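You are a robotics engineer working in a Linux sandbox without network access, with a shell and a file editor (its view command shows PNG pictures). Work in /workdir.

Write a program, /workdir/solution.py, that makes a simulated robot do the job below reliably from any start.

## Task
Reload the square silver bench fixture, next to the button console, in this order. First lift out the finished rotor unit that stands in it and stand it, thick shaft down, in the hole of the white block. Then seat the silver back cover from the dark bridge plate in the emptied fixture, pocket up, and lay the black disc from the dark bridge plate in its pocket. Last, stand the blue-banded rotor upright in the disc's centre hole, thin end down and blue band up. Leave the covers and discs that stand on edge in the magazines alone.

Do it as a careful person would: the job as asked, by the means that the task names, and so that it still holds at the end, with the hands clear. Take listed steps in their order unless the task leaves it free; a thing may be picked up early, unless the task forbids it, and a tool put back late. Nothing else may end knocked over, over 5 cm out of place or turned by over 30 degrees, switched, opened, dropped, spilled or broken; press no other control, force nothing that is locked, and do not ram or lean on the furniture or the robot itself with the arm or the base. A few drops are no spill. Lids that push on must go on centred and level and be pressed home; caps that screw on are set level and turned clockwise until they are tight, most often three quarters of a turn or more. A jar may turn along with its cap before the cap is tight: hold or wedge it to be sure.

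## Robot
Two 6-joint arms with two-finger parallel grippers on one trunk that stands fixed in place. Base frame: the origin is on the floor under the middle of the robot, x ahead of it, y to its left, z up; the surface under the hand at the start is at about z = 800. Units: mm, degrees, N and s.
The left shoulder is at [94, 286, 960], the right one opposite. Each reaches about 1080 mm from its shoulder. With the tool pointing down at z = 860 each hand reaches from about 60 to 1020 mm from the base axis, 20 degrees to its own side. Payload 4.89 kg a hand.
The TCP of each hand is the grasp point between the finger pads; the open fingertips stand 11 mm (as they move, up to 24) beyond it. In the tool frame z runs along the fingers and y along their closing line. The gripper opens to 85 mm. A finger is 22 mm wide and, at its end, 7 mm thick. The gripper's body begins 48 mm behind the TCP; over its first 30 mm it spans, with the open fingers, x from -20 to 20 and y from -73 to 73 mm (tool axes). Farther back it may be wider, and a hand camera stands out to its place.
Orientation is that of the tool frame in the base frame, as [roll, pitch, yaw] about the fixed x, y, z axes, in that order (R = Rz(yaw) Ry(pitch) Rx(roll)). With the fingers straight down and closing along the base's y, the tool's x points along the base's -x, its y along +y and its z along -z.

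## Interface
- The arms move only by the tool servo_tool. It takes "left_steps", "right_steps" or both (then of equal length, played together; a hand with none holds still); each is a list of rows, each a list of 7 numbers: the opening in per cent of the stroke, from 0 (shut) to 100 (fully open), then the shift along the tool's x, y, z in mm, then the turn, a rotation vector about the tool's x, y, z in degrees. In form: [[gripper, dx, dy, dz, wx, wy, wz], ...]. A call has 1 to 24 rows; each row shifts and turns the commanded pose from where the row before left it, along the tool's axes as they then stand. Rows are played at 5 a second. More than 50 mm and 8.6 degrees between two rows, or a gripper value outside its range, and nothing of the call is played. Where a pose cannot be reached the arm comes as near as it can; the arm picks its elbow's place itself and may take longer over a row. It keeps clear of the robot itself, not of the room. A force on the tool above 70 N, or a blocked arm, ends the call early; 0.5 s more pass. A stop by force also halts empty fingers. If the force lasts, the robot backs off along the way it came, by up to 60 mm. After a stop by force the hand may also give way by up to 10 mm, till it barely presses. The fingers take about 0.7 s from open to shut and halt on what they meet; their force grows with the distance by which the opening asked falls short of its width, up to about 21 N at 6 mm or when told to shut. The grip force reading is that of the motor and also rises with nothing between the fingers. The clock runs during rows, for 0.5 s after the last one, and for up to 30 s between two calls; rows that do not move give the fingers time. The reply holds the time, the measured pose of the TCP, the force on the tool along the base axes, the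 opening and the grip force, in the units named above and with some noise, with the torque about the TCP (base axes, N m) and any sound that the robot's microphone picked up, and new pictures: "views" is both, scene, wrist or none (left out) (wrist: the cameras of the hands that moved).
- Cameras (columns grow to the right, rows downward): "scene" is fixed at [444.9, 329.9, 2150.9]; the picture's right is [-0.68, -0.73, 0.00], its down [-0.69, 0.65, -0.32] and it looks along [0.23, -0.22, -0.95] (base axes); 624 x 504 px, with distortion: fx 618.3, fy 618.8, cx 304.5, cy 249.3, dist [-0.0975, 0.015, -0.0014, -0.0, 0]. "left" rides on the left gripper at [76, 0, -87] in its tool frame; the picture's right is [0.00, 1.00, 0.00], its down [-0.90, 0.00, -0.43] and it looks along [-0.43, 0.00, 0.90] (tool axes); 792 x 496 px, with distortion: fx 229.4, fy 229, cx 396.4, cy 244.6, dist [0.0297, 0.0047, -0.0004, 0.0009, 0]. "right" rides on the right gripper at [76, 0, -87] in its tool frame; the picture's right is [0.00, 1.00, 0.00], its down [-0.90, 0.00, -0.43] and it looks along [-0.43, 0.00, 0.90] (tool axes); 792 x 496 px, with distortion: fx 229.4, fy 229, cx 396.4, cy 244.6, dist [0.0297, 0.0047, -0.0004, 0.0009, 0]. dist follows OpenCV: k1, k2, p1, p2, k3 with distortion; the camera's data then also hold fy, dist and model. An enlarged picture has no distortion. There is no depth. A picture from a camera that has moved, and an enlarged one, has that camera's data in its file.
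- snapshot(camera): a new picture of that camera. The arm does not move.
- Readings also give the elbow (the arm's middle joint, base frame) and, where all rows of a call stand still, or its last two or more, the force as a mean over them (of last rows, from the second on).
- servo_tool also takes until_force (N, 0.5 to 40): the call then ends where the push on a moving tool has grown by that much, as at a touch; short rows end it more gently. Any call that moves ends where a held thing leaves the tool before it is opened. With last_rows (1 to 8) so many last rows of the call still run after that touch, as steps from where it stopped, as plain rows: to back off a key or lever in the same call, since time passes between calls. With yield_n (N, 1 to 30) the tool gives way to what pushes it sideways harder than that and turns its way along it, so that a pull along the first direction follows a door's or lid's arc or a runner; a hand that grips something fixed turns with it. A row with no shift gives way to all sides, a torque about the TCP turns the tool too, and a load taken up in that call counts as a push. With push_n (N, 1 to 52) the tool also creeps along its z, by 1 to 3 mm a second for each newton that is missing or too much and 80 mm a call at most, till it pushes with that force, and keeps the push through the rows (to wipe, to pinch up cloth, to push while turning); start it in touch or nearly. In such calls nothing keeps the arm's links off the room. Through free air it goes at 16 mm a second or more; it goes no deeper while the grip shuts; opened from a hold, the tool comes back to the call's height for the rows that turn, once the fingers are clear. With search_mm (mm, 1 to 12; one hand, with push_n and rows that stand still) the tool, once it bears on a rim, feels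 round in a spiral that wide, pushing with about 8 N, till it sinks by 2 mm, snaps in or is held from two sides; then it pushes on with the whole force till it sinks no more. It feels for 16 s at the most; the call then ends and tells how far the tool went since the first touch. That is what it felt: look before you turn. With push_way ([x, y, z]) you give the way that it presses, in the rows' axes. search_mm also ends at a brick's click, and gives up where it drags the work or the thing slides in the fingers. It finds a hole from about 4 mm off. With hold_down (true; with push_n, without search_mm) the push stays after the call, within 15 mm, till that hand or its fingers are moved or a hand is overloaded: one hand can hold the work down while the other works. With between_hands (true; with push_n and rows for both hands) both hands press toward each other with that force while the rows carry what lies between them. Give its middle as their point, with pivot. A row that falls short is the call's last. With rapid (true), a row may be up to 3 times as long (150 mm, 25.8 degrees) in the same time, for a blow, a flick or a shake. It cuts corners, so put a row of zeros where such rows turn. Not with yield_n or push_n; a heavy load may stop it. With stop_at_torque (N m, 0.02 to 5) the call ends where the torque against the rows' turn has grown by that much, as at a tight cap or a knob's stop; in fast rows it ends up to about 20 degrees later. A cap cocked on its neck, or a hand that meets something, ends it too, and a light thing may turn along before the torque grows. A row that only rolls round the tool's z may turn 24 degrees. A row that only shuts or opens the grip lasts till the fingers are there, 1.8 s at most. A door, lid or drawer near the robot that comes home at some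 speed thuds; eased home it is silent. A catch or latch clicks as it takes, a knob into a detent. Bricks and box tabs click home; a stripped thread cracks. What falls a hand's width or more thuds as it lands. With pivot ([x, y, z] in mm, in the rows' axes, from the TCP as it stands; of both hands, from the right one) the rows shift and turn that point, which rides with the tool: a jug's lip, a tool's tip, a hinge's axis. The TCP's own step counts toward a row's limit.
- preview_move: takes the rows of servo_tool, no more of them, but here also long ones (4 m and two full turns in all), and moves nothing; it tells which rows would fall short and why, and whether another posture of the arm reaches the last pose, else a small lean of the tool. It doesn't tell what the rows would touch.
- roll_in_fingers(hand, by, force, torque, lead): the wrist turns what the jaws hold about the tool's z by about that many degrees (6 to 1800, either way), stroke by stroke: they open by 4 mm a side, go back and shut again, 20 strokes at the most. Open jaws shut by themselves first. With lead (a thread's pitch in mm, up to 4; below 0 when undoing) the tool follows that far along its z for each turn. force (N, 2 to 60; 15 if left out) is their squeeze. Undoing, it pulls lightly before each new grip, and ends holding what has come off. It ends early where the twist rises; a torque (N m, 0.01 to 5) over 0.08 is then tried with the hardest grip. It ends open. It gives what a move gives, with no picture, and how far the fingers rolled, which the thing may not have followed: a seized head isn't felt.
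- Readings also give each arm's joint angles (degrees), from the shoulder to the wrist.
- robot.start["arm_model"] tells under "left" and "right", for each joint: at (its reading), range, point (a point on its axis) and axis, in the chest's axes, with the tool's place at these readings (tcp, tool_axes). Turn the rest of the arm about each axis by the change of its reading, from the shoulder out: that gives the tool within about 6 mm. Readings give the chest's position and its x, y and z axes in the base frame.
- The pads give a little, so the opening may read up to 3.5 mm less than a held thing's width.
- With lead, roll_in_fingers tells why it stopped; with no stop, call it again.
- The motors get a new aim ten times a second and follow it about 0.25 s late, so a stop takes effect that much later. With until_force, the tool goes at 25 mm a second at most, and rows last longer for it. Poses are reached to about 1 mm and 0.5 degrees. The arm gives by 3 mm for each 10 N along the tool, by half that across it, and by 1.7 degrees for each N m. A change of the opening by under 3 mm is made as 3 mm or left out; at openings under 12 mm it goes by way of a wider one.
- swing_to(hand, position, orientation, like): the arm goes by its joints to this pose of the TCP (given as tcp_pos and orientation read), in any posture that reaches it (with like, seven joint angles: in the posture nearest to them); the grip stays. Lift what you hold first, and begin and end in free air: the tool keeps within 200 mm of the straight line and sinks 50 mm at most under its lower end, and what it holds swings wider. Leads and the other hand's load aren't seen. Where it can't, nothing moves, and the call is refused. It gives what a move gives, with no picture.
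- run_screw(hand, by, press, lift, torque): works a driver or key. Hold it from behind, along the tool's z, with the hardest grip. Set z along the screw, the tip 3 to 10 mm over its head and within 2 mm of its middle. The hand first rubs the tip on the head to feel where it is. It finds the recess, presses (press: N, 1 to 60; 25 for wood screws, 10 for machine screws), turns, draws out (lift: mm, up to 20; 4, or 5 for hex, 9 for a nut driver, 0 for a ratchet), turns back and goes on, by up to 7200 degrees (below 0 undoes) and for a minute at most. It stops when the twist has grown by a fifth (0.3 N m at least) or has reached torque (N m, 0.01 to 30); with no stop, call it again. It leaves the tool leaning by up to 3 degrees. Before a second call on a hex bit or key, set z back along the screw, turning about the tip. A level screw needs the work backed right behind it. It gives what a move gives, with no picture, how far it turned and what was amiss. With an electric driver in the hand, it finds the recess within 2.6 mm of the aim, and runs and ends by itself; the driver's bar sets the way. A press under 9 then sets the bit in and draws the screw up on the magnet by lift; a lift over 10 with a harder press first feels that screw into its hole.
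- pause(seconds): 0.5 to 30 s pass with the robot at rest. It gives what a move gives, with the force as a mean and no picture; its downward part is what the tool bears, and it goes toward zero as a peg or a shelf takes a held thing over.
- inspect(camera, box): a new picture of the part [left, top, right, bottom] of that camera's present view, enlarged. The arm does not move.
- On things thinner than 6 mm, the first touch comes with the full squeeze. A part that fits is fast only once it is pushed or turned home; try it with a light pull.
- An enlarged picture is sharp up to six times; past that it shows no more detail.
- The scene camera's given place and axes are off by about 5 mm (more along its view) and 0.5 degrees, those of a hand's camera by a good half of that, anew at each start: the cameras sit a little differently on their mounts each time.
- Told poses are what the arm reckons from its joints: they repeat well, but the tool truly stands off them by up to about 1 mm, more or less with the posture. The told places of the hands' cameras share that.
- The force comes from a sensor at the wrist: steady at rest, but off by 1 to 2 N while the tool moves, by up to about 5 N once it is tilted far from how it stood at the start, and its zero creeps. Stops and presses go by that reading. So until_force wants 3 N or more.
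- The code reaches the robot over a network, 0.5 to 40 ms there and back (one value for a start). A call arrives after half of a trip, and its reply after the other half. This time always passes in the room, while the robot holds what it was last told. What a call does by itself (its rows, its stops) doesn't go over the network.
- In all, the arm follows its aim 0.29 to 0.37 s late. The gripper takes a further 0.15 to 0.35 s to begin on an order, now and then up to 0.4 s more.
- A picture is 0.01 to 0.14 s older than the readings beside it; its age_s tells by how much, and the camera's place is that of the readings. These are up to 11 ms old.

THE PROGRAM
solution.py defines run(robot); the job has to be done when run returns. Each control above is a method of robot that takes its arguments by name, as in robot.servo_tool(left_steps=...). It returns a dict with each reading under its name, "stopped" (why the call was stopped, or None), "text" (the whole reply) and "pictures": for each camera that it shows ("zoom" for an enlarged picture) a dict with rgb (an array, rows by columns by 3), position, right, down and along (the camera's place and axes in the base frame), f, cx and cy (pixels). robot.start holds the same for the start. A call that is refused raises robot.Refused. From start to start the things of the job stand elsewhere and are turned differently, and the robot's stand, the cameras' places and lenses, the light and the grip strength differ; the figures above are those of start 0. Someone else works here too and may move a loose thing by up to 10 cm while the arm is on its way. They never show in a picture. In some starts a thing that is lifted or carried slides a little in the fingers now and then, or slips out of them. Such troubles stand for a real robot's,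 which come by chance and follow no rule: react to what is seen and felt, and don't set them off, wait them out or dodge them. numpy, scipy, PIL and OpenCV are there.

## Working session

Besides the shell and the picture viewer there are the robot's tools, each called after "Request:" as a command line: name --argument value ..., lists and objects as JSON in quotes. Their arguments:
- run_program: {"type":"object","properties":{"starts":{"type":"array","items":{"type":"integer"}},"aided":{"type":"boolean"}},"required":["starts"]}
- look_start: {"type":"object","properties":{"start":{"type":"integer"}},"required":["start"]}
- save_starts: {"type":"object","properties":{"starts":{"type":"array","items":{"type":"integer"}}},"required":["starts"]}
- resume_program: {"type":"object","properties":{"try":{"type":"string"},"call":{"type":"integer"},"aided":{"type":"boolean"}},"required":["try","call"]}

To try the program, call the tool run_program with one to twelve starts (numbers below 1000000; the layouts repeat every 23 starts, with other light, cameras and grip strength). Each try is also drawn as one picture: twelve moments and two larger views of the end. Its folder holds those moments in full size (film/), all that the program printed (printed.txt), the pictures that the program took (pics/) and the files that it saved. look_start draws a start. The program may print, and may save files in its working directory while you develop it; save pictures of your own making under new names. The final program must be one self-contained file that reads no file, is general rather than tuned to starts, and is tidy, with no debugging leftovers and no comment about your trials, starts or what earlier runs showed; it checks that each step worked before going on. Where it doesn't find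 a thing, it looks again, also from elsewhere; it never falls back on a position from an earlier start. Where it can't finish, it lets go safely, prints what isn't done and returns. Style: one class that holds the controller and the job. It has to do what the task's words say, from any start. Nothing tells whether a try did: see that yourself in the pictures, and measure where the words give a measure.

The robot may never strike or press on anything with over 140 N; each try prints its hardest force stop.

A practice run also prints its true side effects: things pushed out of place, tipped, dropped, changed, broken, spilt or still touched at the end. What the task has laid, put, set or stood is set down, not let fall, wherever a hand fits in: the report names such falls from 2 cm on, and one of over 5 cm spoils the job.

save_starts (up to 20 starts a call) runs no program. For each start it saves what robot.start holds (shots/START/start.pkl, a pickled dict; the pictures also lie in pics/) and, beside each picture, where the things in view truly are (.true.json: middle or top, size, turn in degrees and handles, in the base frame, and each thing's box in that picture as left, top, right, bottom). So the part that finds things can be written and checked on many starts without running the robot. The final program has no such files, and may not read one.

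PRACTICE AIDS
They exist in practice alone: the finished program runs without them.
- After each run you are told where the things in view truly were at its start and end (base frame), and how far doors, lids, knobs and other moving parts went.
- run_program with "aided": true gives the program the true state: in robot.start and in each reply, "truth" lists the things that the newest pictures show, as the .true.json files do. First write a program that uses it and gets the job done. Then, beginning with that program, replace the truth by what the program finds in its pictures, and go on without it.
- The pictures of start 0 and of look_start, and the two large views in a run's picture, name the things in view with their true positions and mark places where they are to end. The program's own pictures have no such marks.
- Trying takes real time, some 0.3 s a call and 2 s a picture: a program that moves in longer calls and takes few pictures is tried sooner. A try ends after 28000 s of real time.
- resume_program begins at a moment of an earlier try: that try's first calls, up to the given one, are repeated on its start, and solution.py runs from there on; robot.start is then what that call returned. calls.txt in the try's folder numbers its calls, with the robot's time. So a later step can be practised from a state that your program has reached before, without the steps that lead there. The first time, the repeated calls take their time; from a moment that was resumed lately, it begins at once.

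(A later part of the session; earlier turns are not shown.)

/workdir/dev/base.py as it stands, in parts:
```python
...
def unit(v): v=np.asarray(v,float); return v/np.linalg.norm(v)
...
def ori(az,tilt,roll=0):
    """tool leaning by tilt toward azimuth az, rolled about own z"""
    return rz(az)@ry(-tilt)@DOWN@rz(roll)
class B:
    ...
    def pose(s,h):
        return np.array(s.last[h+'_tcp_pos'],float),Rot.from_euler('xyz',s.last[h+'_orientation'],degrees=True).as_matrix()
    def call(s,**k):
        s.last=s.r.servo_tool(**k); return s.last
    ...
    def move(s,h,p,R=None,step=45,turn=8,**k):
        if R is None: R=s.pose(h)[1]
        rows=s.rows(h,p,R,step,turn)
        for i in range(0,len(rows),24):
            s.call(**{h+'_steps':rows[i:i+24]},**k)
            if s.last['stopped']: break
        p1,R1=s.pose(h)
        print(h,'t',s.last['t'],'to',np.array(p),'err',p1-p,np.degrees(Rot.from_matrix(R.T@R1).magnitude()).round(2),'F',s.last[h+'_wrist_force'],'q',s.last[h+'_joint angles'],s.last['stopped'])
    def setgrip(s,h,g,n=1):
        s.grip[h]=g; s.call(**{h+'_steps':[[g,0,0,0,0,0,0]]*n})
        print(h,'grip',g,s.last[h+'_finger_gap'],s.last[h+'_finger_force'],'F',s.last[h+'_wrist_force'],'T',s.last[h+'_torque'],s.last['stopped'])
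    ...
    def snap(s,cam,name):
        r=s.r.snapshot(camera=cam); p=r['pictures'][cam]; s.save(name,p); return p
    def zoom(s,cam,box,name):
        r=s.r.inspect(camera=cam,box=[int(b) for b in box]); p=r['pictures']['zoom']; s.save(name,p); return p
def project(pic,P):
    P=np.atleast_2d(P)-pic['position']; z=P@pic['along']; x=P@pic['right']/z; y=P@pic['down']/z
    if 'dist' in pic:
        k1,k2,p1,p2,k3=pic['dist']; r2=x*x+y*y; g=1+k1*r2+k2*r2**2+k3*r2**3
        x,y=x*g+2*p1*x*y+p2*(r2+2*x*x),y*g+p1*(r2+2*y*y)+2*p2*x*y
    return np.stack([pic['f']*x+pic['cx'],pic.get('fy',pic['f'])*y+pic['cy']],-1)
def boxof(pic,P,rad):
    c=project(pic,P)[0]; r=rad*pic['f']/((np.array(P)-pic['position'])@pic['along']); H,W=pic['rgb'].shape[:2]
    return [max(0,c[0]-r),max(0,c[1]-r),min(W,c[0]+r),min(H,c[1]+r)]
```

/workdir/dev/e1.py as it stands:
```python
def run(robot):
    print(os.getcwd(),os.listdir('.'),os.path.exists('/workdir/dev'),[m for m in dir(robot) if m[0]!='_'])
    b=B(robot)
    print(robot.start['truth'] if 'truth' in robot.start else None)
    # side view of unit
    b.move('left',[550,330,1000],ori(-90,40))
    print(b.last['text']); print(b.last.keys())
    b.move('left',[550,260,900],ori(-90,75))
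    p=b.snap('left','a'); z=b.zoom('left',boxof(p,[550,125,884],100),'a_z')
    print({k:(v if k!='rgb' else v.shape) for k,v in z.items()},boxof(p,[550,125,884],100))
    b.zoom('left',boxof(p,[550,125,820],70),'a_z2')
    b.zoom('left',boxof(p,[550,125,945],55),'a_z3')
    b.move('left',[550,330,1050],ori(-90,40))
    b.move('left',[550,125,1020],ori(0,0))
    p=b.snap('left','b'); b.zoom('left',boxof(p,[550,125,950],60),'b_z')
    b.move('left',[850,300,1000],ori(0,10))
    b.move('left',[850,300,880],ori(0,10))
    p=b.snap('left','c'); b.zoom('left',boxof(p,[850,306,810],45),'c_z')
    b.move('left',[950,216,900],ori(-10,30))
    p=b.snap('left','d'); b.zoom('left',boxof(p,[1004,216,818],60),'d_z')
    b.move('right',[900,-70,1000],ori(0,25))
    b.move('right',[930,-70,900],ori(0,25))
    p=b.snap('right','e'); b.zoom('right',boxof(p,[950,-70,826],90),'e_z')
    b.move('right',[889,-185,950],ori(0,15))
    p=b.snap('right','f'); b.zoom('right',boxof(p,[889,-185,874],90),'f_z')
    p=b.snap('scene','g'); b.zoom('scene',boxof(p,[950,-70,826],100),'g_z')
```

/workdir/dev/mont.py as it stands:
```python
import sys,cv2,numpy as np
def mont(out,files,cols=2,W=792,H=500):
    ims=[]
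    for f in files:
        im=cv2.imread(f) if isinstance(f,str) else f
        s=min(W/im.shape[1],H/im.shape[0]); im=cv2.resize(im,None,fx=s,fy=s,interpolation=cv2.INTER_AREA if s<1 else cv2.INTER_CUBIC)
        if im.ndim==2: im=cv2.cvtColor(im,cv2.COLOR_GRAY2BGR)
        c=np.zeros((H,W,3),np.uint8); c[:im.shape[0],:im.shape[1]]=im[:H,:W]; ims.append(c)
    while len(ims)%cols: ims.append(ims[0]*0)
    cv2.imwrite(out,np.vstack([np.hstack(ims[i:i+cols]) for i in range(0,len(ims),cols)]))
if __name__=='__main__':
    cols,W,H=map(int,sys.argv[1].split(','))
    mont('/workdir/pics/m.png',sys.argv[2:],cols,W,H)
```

View /workdir/pics/m.png

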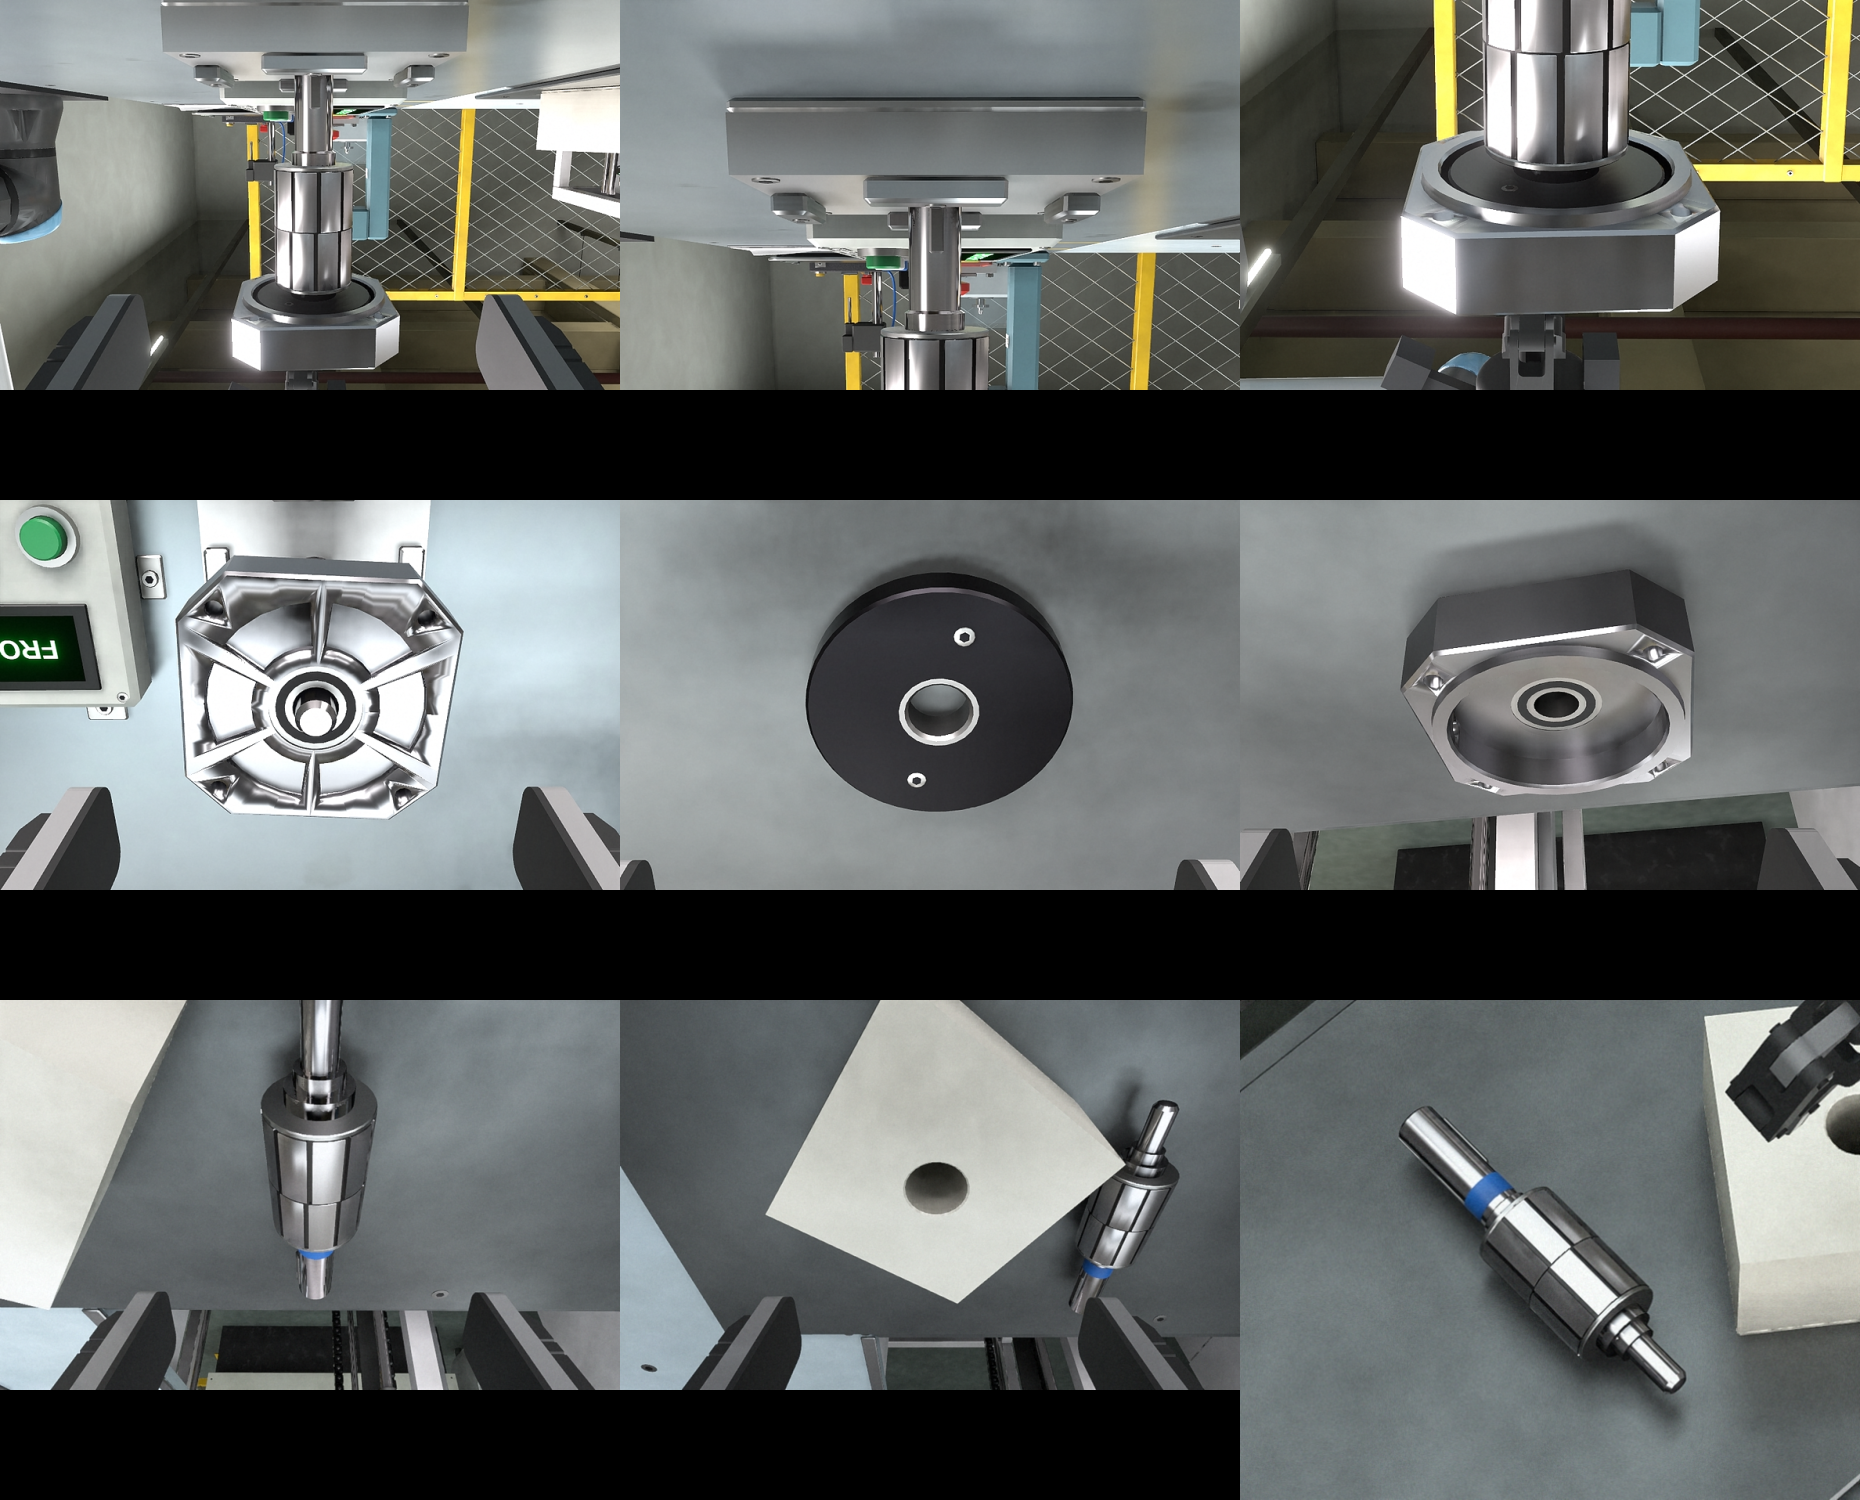

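```bash
cd /workdir; cat > dev/rect.py <<'E'
import sys; sys.path.insert(0,'/workdir/dev')
from base import *
from mont import mont
def rect(pic,o,u,v,ru,rv,s=4,grid=10):
    if isinstance(pic,str): pic=pickle.load(open(pic,'rb'))
    U,V=np.meshgrid(np.arange(ru[0],ru[1],1/s),np.arange(rv[1],rv[0],-1/s))
    P=np.array(o,float)+U[...,None]*np.array(u,float)+V[...,None]*np.array(v,float)
    q=project(pic,P.reshape(-1,3)).reshape(*U.shape,2).astype(np.float32)
    im=cv2.remap(pic['rgb'],q[...,0],q[...,1],cv2.INTER_CUBIC)[...,::-1].copy()
    if grid:
        ov=im.copy()
        for a in range(int(np.ceil(ru[0]/grid))*grid,int(ru[1]),grid):
            x=int(round((a-ru[0])*s)); cv2.line(ov,(x,0),(x,9999),(0,255,0),1); cv2.putText(im,str(a),(x+1,12),0,0.35,(0,0,255));cv2.putText(ov,str(a),(x+1,12),0,0.35,(0,0,255))
        for a in range(int(np.ceil(rv[0]/grid))*grid,int(rv[1]),grid):
            y=int(round((rv[1]-a)*s)); cv2.line(ov,(0,y),(9999,y),(0,255,0),1); cv2.putText(im,str(a),(1,y-2),0,0.35,(0,0,255));cv2.putText(ov,str(a),(1,y-2),0,0.35,(0,0,255))
        im=cv2.addWeighted(im,.7,ov,.3,0)
    return im
E
python3 - <<'E'
import sys; sys.path.insert(0,'/workdir/dev')
from rect import *
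d='/workdir/runs/003_start0/'
a=rect(d+'a_z.pkl',[550,125,0],[1,0,0],[0,0,1],(-60,60),(790,980),5)
b=rect(d+'g_z.pkl',[950,-70,826],[0,-1,0],[1,0,0],(-50,50),(-95,95),5)
c=rect(d+'a_z2.pkl',[550,125+44,0],[1,0,0],[0,0,1],(-65,65),(790,850),5)
e=rect(d+'a_z3.pkl',[550,125+40,0],[1,0,0],[0,0,1],(-65,65),(915,975),5)
f=rect(d+'a_z2.pkl',[550,125,0],[1,0,0],[0,0,1],(-65,65),(810,880),5)
cv2.imwrite('/workdir/pics/m.png',np.hstack([a,b,np.vstack([c,e,f])]))
E
```

```text
(no output)
```

View /workdir/pics/m.png

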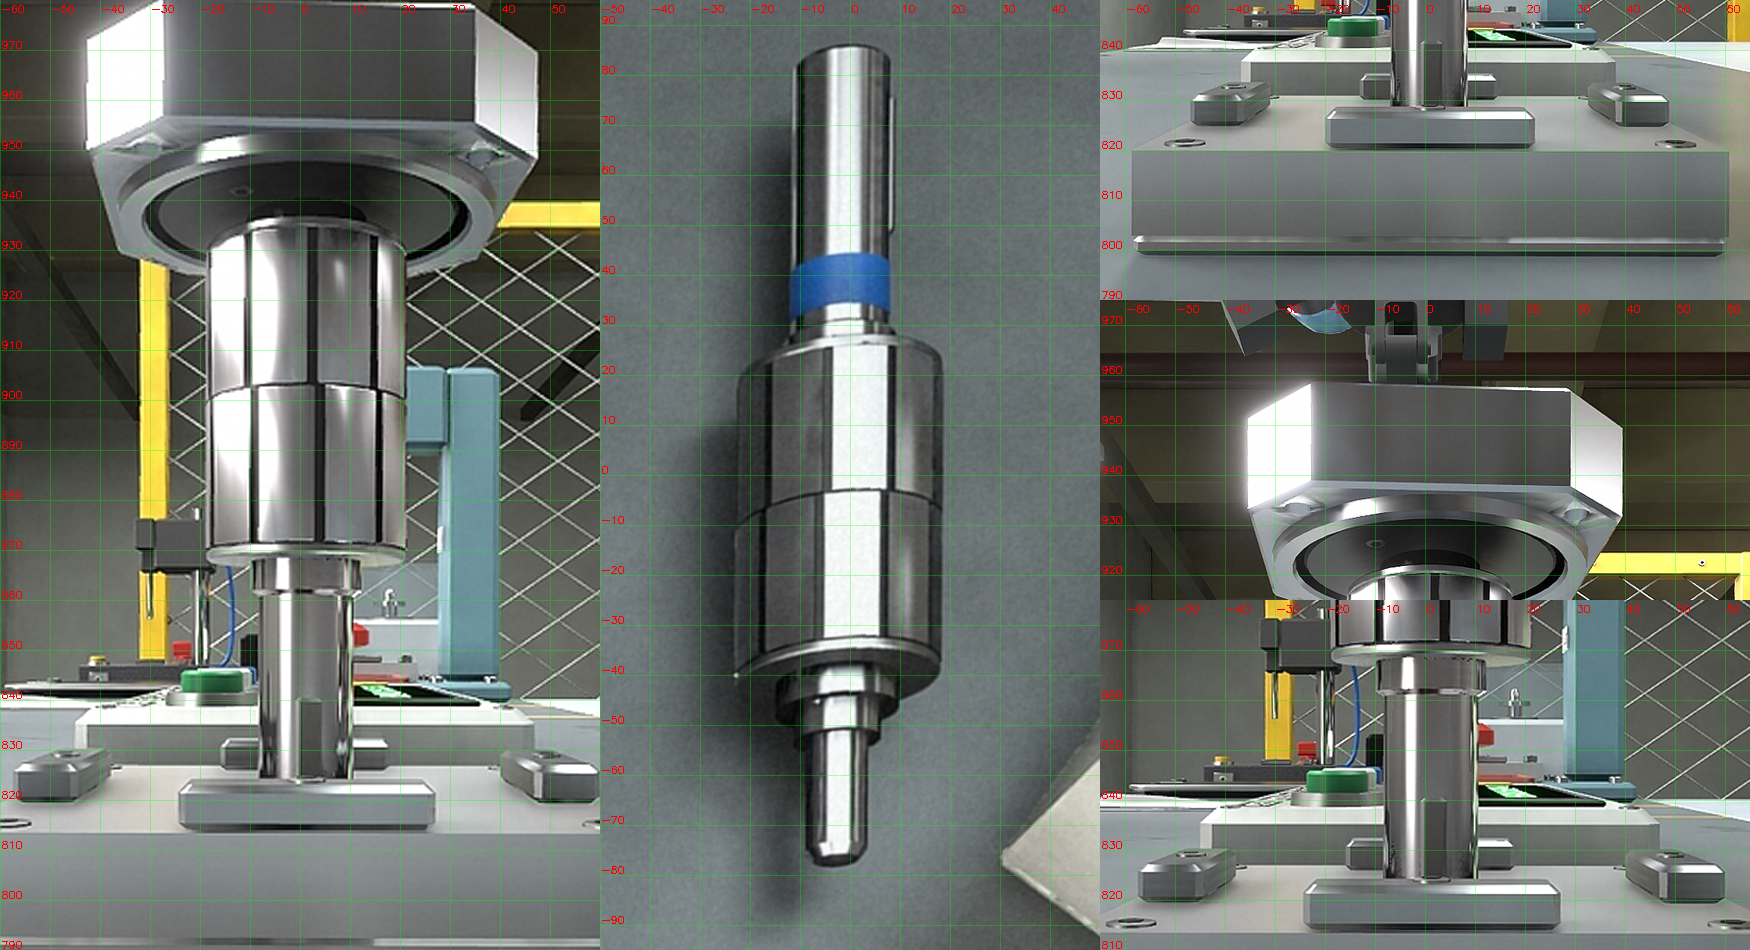

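```bash
cd /workdir; cat > dev/e2.py <<'E'
def run(robot):
    b=B(robot)
    # left hand pointing down, seen from the side (camera profile) by right camera
    b.move('left',[700,250,950],ori(0,0))
    b.move('right',[700,-50,1100],ori(90,80))
    p=b.snap('right','a'); b.zoom('right',boxof(p,[680,250,1060],150),'a_z')
    b.zoom('right',boxof(p,[700,250,970],45),'a_f')
    b.move('left',[700,250,950],ori(90,0))
    p=b.snap('right','b'); b.zoom('right',boxof(p,[700,250,1060],150),'b_z')
    b.move('left',[700,250,950],ori(-90,0),turn=6)
    for g in (100,94,70,47,22,0):
        b.setgrip('left',g)
        b.zoom('right',boxof(p,[700,250,990],75),'c_%d'%g)
    print(b.last['text'])
    for i in range(4):
        b.call(left_steps=[[0,0,0,0,0,0,0]]); print(b.last['t'],b.pose('left')[0],b.last['left_orientation'])
    for i in range(4):
        b.call(left_steps=[[0,0.5,0,0,0,0,0]]); print(b.last['t'],b.pose('left')[0],b.last['left_orientation'])
    for i in range(3):
        b.call(left_steps=[[0,40,0,0,0,0,0]]); print(b.last['t'],b.pose('left')[0],b.last['left_orientation'])
    for i in range(3):
        b.call(left_steps=[[0,0,0,0,0,0,0]]); print(b.last['t'],b.pose('left')[0],b.last['left_orientation'])
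    r=robot.preview_move(left_steps=[[0,0,0,-900,0,0,0]]); print(r)
E
cat dev/base.py dev/e2.py > solution.py
```

```text
(no output)
```

Request:
run_program --starts '[0]'

```text
start 0: the program ran to its end; ended at 37 s after 37 calls; force stops 0; side effects: none; picture: runs/004_start0/film.png
truly, at the start (base frame, mm): pressed rotor unit middle [550.0, 125.0, 884.0], turned -90.0 degrees; unit stand well top [889.0, -185.0, 812.0], turned -36.0 degrees; back cover middle [1004.0, 216.0, 818.0], turned -179.0 degrees; bench fixture nest top [550.0, 125.0, 820.0], turned -90.0 degrees; inertia disc middle [850.0, 306.0, 810.0], turned -64.0 degrees; back cover pocket top [1004.0, 216.0, 819.0], turned 169.0 degrees; blue banded rotor middle [950.0, -70.0, 826.0], turned -90.0 degrees; inertia disc bore top [850.0, 306.0, 791.0], turned -76.0 degrees; press power switch middle [526.0, -200.0, 844.0], turned to 90.0 degrees (shut 0.0, open 90.0); counter reset button middle [522.0, -150.0, 839.0], slid to -0.0 (shut 0.0, open 4.0); red emergency stop middle [565.0, -255.0, 858.0], slid to 0.0 (shut 0.0, open 8.0); press button middle [522.0, -100.0, 839.0], slid to -0.0 (shut 0.0, open 4.0); back button middle [522.0, -50.0, 839.0], slid to -0.0 (shut 0.0, open 4.0); index button middle [522.0, 0.0, 839.0], slid to -0.0 (shut 0.0, open 4.0); back cover of the pressed unit middle [550.0, 125.0, 947.0], turned to 0.0 degrees (shut 0.0, open 360.0); green rack middle [545.0, -440.0, 811.0], turned -90.0 degrees
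truly, at the end (base frame, mm): pressed rotor unit middle [550.0, 125.0, 884.0], turned -90.0 degrees; unit stand well top [889.0, -185.0, 812.0], turned -36.0 degrees; back cover middle [1004.0, 216.0, 818.0], turned -179.0 degrees; bench fixture nest top [550.0, 125.0, 820.0], turned -90.0 degrees; inertia disc middle [850.0, 306.0, 810.0], turned -64.0 degrees; back cover pocket top [1004.0, 216.0, 819.0], turned 169.0 degrees; blue banded rotor middle [950.0, -70.0, 826.0], turned -90.0 degrees; inertia disc bore top [850.0, 306.0, 791.0], turned -76.0 degrees; back cover of the pressed unit middle [550.0, 125.0, 947.0], turned to 0.0 degrees (shut 0.0, open 360.0); back button middle [522.0, -50.0, 839.0], slid to -0.0 (shut 0.0, open 4.0); index button middle [522.0, 0.0, 839.0], slid to -0.0 (shut 0.0, open 4.0); press button middle [522.0, -100.0, 839.0], slid to -0.0 (shut 0.0, open 4.0); counter reset button middle [522.0, -150.0, 839.0], slid to -0.0 (shut 0.0, open 4.0); press power switch middle [526.0, -200.0, 844.0], turned to 90.0 degrees (shut 0.0, open 90.0); red emergency stop middle [565.0, -255.0, 858.0], slid to 0.0 (shut 0.0, open 8.0); white unit stand middle [889.0, -185.0, 840.0], turned -36.0 degrees
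truly, parts that move: press power switch turns from 0 (shut) to 90 (open) degrees: 90 at the start, 90 to 90 on the way, 90 at the end; counter reset button slides from 0 (shut) to 4 (open) mm: -0 at the start, -0 to -0 on the way, -0 at the end; red emergency stop slides from 0 (shut) to 8 (open) mm: 0 at the start, 0 to 0 on the way, 0 at the end; press button slides from 0 (shut) to 4 (open) mm: -0 at the start, -0 to -0 on the way, -0 at the end; back button slides from 0 (shut) to 4 (open) mm: -0 at the start, -0 to -0 on the way, -0 at the end; index button slides from 0 (shut) to 4 (open) mm: -0 at the start, -0 to -0 on the way, -0 at the end; back cover of the pressed unit turns from 0 (shut) to 360 (open) degrees: 0 at the start, 0 to 0 on the way, 0 at the end
-90.0] None
left t 9.0 to [700 250 950] err [0.4 0.1 0.2] 0.1 F [0.6, -0.4, 0.1] q [3.2, 26.1, 0.0, 86.3, 112.3, 90.0, 93.2] None
left t 16.4 to [700 250 950] err [0.8 0.3 0.3] 0.22 F [1.4, -0.4, -0.3] q [3.1, 26.1, 0.0, 86.3, 112.4, 89.9, -86.7] None
left grip 100 85.2 0.0 F [1.3, -0.6, -0.2] T [0.07, 0.18, 0.0] None
left grip 94 80.4 0.0 F [1.0, -0.6, 0.0] T [0.06, 0.13, 0.01] None
left grip 70 59.3 0.0 F [1.1, -0.8, 0.0] T [0.09, 0.15, -0.01] None
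left grip 47 40.3 0.0 F [1.1, -0.6, -0.1] T [0.07, 0.15, 0.0] None
left grip 22 18.5 0.0 F [0.8, -0.4, 0.0] T [0.03, 0.11, 0.0] None
left grip 0 0.0 16.1 F [1.0, -0.5, 0.1] T [0.06, 0.13, 0.0] None
t: 24.0
left_tcp_pos: [700.8, 250.3, 950.3]
left_orientation: [-180.0, 0.1, 89.8]
left_wrist_force: [1.0, -0.5, 0.1]
left_mean force: [0.94, -0.59, 0.06]
left_torque: [0.06, 0.13, 0.0]
left_finger_gap: 0.0
left_finger_force: 16.1
left_joint angles: [3.1, 26.1, 0.0, 86.3, 112.4, 89.9, -87.1]
left_elbow: [246.1, 403.1, 1342.1]
right_tcp_pos: [700.1, -49.6, 1099.8]
right_orientation: [179.4, 80.0, -90.8]
right_wrist_force: [-3.3, -0.1, -1.2]
right_mean force: [-3.72, 0.01, -1.24]
right_torque: [0.13, -0.06, -0.41]
right_finger_gap: 85.2
right_finger_force: 0.2
right_joint angles: [-0.2, 27.8, 0.0, 91.9, 119.7, 10.0, -89.9]
right_elbow: [257.9, -414.1, 1335.9]
left joints allow a turn about the tool's z of: [80.0, -260.0]
chest position: [-0.2, 0.2, 960.1]
chest axes: [[1.0, 0.0, 0.0], [0.0, 1.0, 0.0], [0.0, 0.0, 1.0]]
24.9 [700.8 250.3 950.3] [-180.0, 0.1, 89.8]
25.7 [700.8 250.3 950.3] [-180.0, 0.1, 89.8]
26.6 [700.8 250.3 950.3] [-180.0, 0.1, 89.8]
27.5 [700.8 250.3 950.3] [-180.0, 0.1, 89.8]
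28.3 [700.8 250.3 950.3] [-180.0, 0.1, 89.8]
29.2 [700.2 251.  950.2] [-180.0, 0.1, 89.8]
30.0 [700.1 251.  950.2] [-180.0, 0.1, 89.8]
30.9 [700.8 251.7 950.2] [-180.0, 0.1, 89.8]
32.0 [700.5 291.9 949.6] [-180.0, 0.1, 89.8]
33.2 [700.5 331.9 949.9] [-180.0, 0.1, 89.8]
34.1 [700.5 372.3 950.1] [-180.0, 0.2, 89.8]
34.9 [700.5 371.9 950.1] [-180.0, 0.1, 89.8]
35.8 [700.5 371.9 950.1] [-180.0, 0.1, 89.8]
36.7 [700.5 371.9 950.1] [-180.0, 0.1, 89.8]
{'stopped': None, 'text': 'left hand would fall short: row 1 (row 1: joint 3 at its end (1 is at the shoulder); short by 505.0 mm and 0.0 degrees; no clear posture reaches the last pose from here)', 'left hand would fall short': 'row 1 (row 1: joint 3 at its end (1 is at the shoulder); short by 505.0 mm and 0.0 degrees; no clear posture reaches the last pose from here)', 'pictures': {}}
```

```bash
cd /workdir; python3 - <<'E'
import sys; sys.path.insert(0,'/workdir/dev')
from rect import *
d='/workdir/runs/004_start0/'
a=rect(d+'a_z.pkl',[700,250,950],[-1,0,0],[0,0,1],(-70,120),(-30,260),3)
b=rect(d+'b_z.pkl',[700,250,950],[-1,0,0],[0,0,1],(-90,90),(-30,260),3)
cs=[rect(d+'c_%d.pkl'%g,[700.8,250-11,950.3],[-1,0,0],[0,0,1],(-60,60),(-30,42.5),4) for g in (100,70,0)]
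cv2.imwrite('/workdir/pics/m.png',np.hstack([a,b,np.vstack(cs)]))
for f in ['a','b']:
    p=pickle.load(open(d+f+'.pkl','rb')); r=p['reading']
    R=Rot.from_euler('xyz',r['right_orientation'],degrees=True).as_matrix()
    print(R.T@(p['position']-r['right_tcp_pos']),R.T@p['along'],R.T@p['right'])
d='/workdir/runs/003_start0/'
for f,h in zip('abcdef',['left']*4+['right']*2):
    p=pickle.load(open(d+f+'.pkl','rb')); r=p['reading']
    R=Rot.from_euler('xyz',r[h+'_orientation'],degrees=True).as_matrix()
    print(h,R.T@(p['position']-r[h+'_tcp_pos']),(R.T@p['along']*100),(R.T@p['right']*100))
E
```

```text
[ 76.8    0.42 -86.58] [-0.43 -0.    0.9 ] [0. 1. 0.]
[ 76.82   0.33 -86.68] [-0.43  0.    0.9 ] [ 0.  1. -0.]
left [ 76.32  -0.72 -87.01] [-43.02   0.12  90.27] [ -0.05 100.    -0.15]
left [ 77.     0.08 -86.87] [-43.11  -0.04  90.23] [ -0.01 100.     0.03]
left [ 76.99   0.29 -86.42] [-43.11   0.05  90.23] [  0.12 100.    -0.  ]
left [ 76.82   0.05 -87.08] [-43.08   0.05  90.25] [  0.01 100.    -0.06]
right [ 76.94   0.05 -86.3 ] [-43.15   0.05  90.22] [  0.02 100.    -0.04]
right [ 76.38   0.04 -86.56] [-43.06  -0.05  90.26] [  0.04 100.     0.08]
```

View /workdir/pics/m.png

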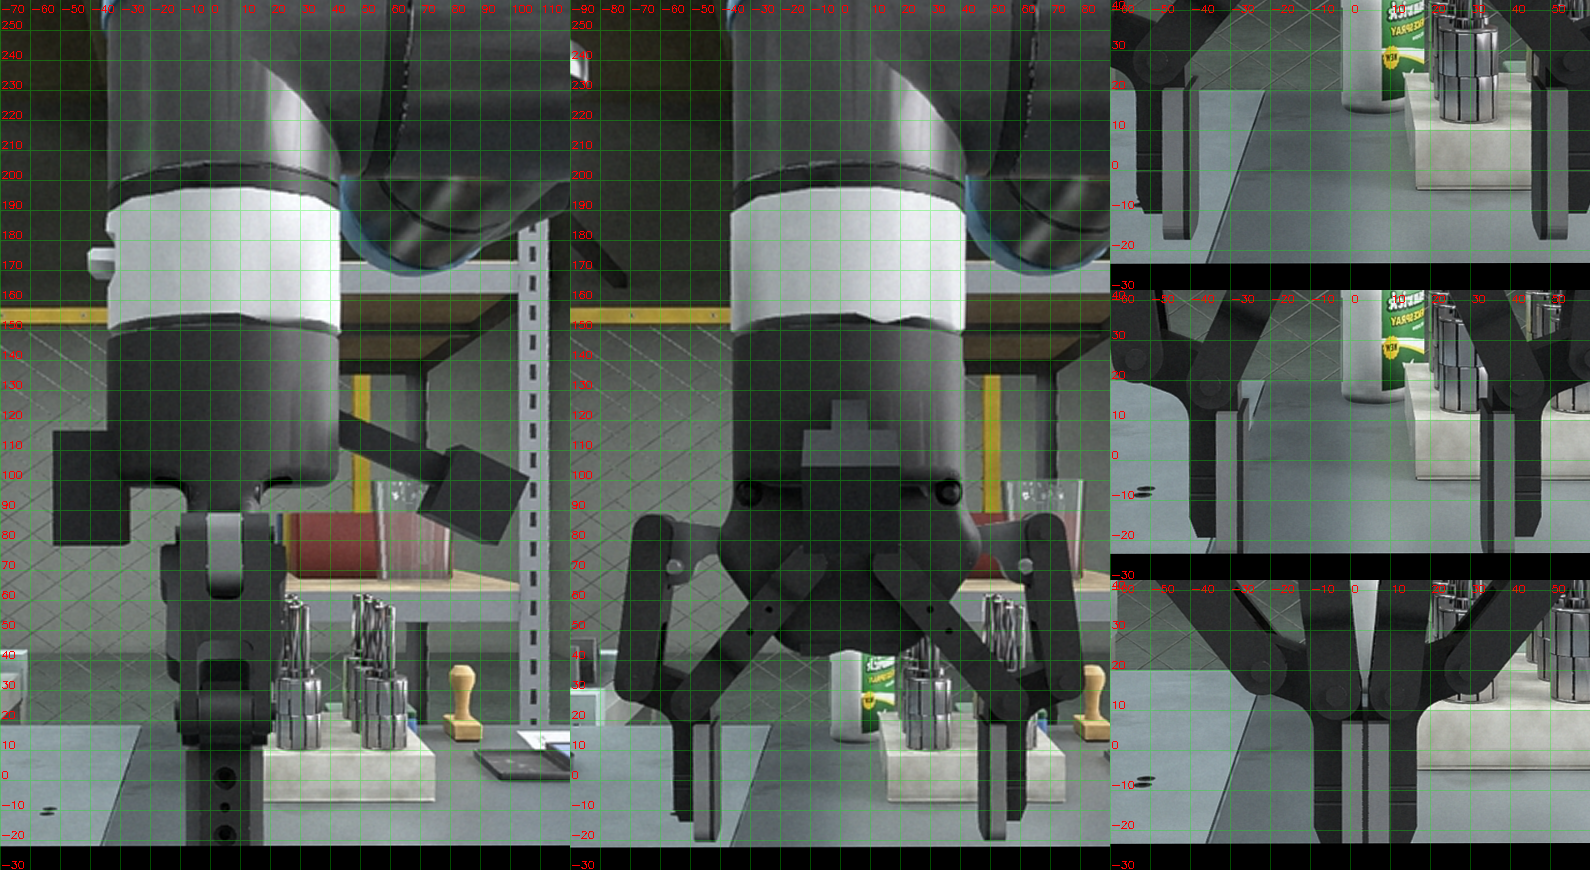

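```bash
cd /workdir; cat > dev/kin.py <<'E'
import sys; sys.path.insert(0,'/workdir/dev')
from base import *
import json
Z=np.array([0,0,1.])
def ik(h,p,R):
    s=1 if h=='left' else -1
    base=np.array([60,420*s,960.]); t=R[:,2]; W=np.asarray(p,float)-242*t-base
    a=np.arctan2(W[1],W[0])+s*np.arcsin(134/np.hypot(W[0],W[1]))
    u=np.array([np.cos(a),np.sin(a),0]); v=np.cross(Z,u); w=unit(np.cross(t,v))
    A=W-100*w; r,z=A@u,A[2]; c=(r*r+z*z-425**2-392**2)/(2*425*392)
    if c>1: return None
    q4=np.arccos(c); q2=np.arctan2(r,z)-np.arctan2(392*np.sin(q4),425+392*np.cos(q4))
    phi=np.arctan2(-w[2],w@u); q6=np.pi/2+s*np.arcsin(t@v)
    y0=np.cross(w,t); q7=-s*np.arctan2(np.cross(y0,R[:,1])@t,y0@R[:,1])
    return np.degrees([-s*a,q2,0,q4,q2+q4-phi,q6,q7])
def truth(s):
    T={}
    for c in ['scene','left','right']:
        for t in json.load(open(f'/workdir/shots/{s%23}/pics/000_{c}.true.json'))['things']: T[t['name']]=t
    return T
if __name__=='__main__':
    print(ik('left',[950,216,900],ori(-10,30)),ik('right',[930,-70,900],ori(0,25)),ik('left',[550,260,900],ori(-90,75)),ik('right',[700,-50,1100],ori(90,80)))
    def mint(p,azs,hands=('left','right')):
        for t in range(0,70,1):
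            for h in hands:
                for az in azs:
                    q=ik(h,p,ori(az,t))
                    if q is not None and q[3]>12: return '%s t%2d az%4d'%(h[0],t,(az+180)%360-180)
        return 'none        '
    for s in range(23):
        T=truth(s); o=[]
        o.append('block '+(mint(T['unit stand well']['top'][:2]+[1030],range(-60,60,5)) if 'unit stand well' in T else '?           '))
        c=T['back cover']; o.append('cover '+mint(c['centre'][:2]+[832],[c['yaw']+90*k for k in range(4)]))
        o.append('disc '+mint(T['inertia disc']['centre'][:2]+[830],range(-60,60,5)))
        r=T['blue banded rotor']['centre']; o.append('rotor '+mint([r[0]-10,r[1],835],[0])+' '+mint([r[0]-35,r[1],835],[0]))
        print(s,' | '.join(o))
E
python3 dev/kin.py
```

```text
[  3.62  52.3    0.    61.8  143.95  86.81  -5.53] [ 15.37  58.76   0.    46.34 129.31  96.43  13.99] [ -24.25   23.95    0.    116.45   83.52   28.27 -150.12] [ -0.21  27.74   0.    91.6  118.16  10.   -91.2 ]
0 block r t 1 az -60 | cover l t13 az   1 | disc l t 0 az -60 | rotor r t 9 az   0 r t 3 az   0
1 block r t26 az   5 | cover l t31 az -38 | disc l t12 az -25 | rotor r t 1 az   0 r t 0 az   0
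2 block r t18 az   0 | cover l t 1 az -22 | disc l t 0 az -60 | rotor r t14 az   0 r t 8 az   0
3 block r t 5 az -10 | cover l t27 az  12 | disc l t 0 az -60 | rotor r t 9 az   0 r t 3 az   0
4 block r t36 az  15 | cover l t18 az -40 | disc l t 0 az -60 | rotor l t13 az   0 l t 7 az   0
5 block r t47 az  10 | cover l t44 az  33 | disc l t 0 az -60 | rotor l t48 az   0 l t35 az   0
6 block ?            | cover l t12 az  -3 | disc l t 1 az -55 | rotor r t 1 az   0 r t 0 az   0
7 block r t12 az -10 | cover l t23 az   3 | disc l t 0 az -60 | rotor r t 4 az   0 r t 0 az   0
8 block ?            | cover l t35 az -53 | disc l t 0 az -60 | rotor r t 9 az   0 r t 3 az   0
9 block r t 4 az -30 | cover l t30 az -18 | disc l t 0 az -60 | rotor r t16 az   0 r t10 az   0
10 block r t11 az  -5 | cover l t 0 az  20 | disc l t 0 az -60 | rotor r t 9 az   0 r t 3 az   0
11 block r t33 az  10 | cover l t18 az -49 | disc l t 0 az -60 | rotor r t21 az   0 r t15 az   0
12 block r t32 az   5 | cover l t29 az   9 | disc l t15 az -10 | rotor r t21 az   0 r t15 az   0
13 block ?            | cover l t36 az   8 | disc l t22 az -15 | rotor r t 1 az   0 r t 0 az   0
14 block r t 2 az -35 | cover l t39 az  24 | disc l t 0 az -60 | rotor r t 9 az   0 r t 3 az   0
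15 block r t 0 az -60 | cover l t 0 az 122 | disc l t 0 az -60 | rotor r t 9 az   0 r t 3 az   0
16 block r t17 az -10 | cover l t27 az   4 | disc l t 0 az -60 | rotor r t 9 az   0 r t 3 az   0
17 block r t33 az   0 | cover l t 0 az  -6 | disc l t 0 az -60 | rotor r t21 az   0 r t15 az   0
18 block ?            | cover l t24 az -45 | disc l t 0 az -60 | rotor r t 9 az   0 r t 3 az   0
19 block ?            | cover l t26 az -30 | disc l t 2 az -60 | rotor r t 9 az   0 r t 3 az   0
20 block r t28 az   0 | cover l t 2 az -43 | disc l t 0 az -60 | rotor r t 9 az   0 r t 3 az   0
21 block r t14 az  10 | cover l t15 az  11 | disc l t 0 az -60 | rotor l t13 az   0 l t 7 az   0
22 block r t 0 az -60 | cover l t20 az -35 | disc l t 0 az -60 | rotor l t13 az   0 l t 7 az   0
```

```bash
cd /workdir; python3 - <<'E'
import sys; sys.path.insert(0,'/workdir/dev')
from rect import *
from kin import truth
ims=[]
for s in (14,5):
    p=pickle.load(open(f'shots/{s}/start.pkl','rb'))['pictures']['scene']; f=truth(s)['bench fixture nest']['top']
    ims.append(rect(p,[f[0],f[1],803],[0,-1,0],[1,0,0],(-800,1000),(-300,750),0.75,100))
cv2.imwrite('/workdir/pics/m.png',np.vstack(ims))
E
```

```text
(no output)
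```

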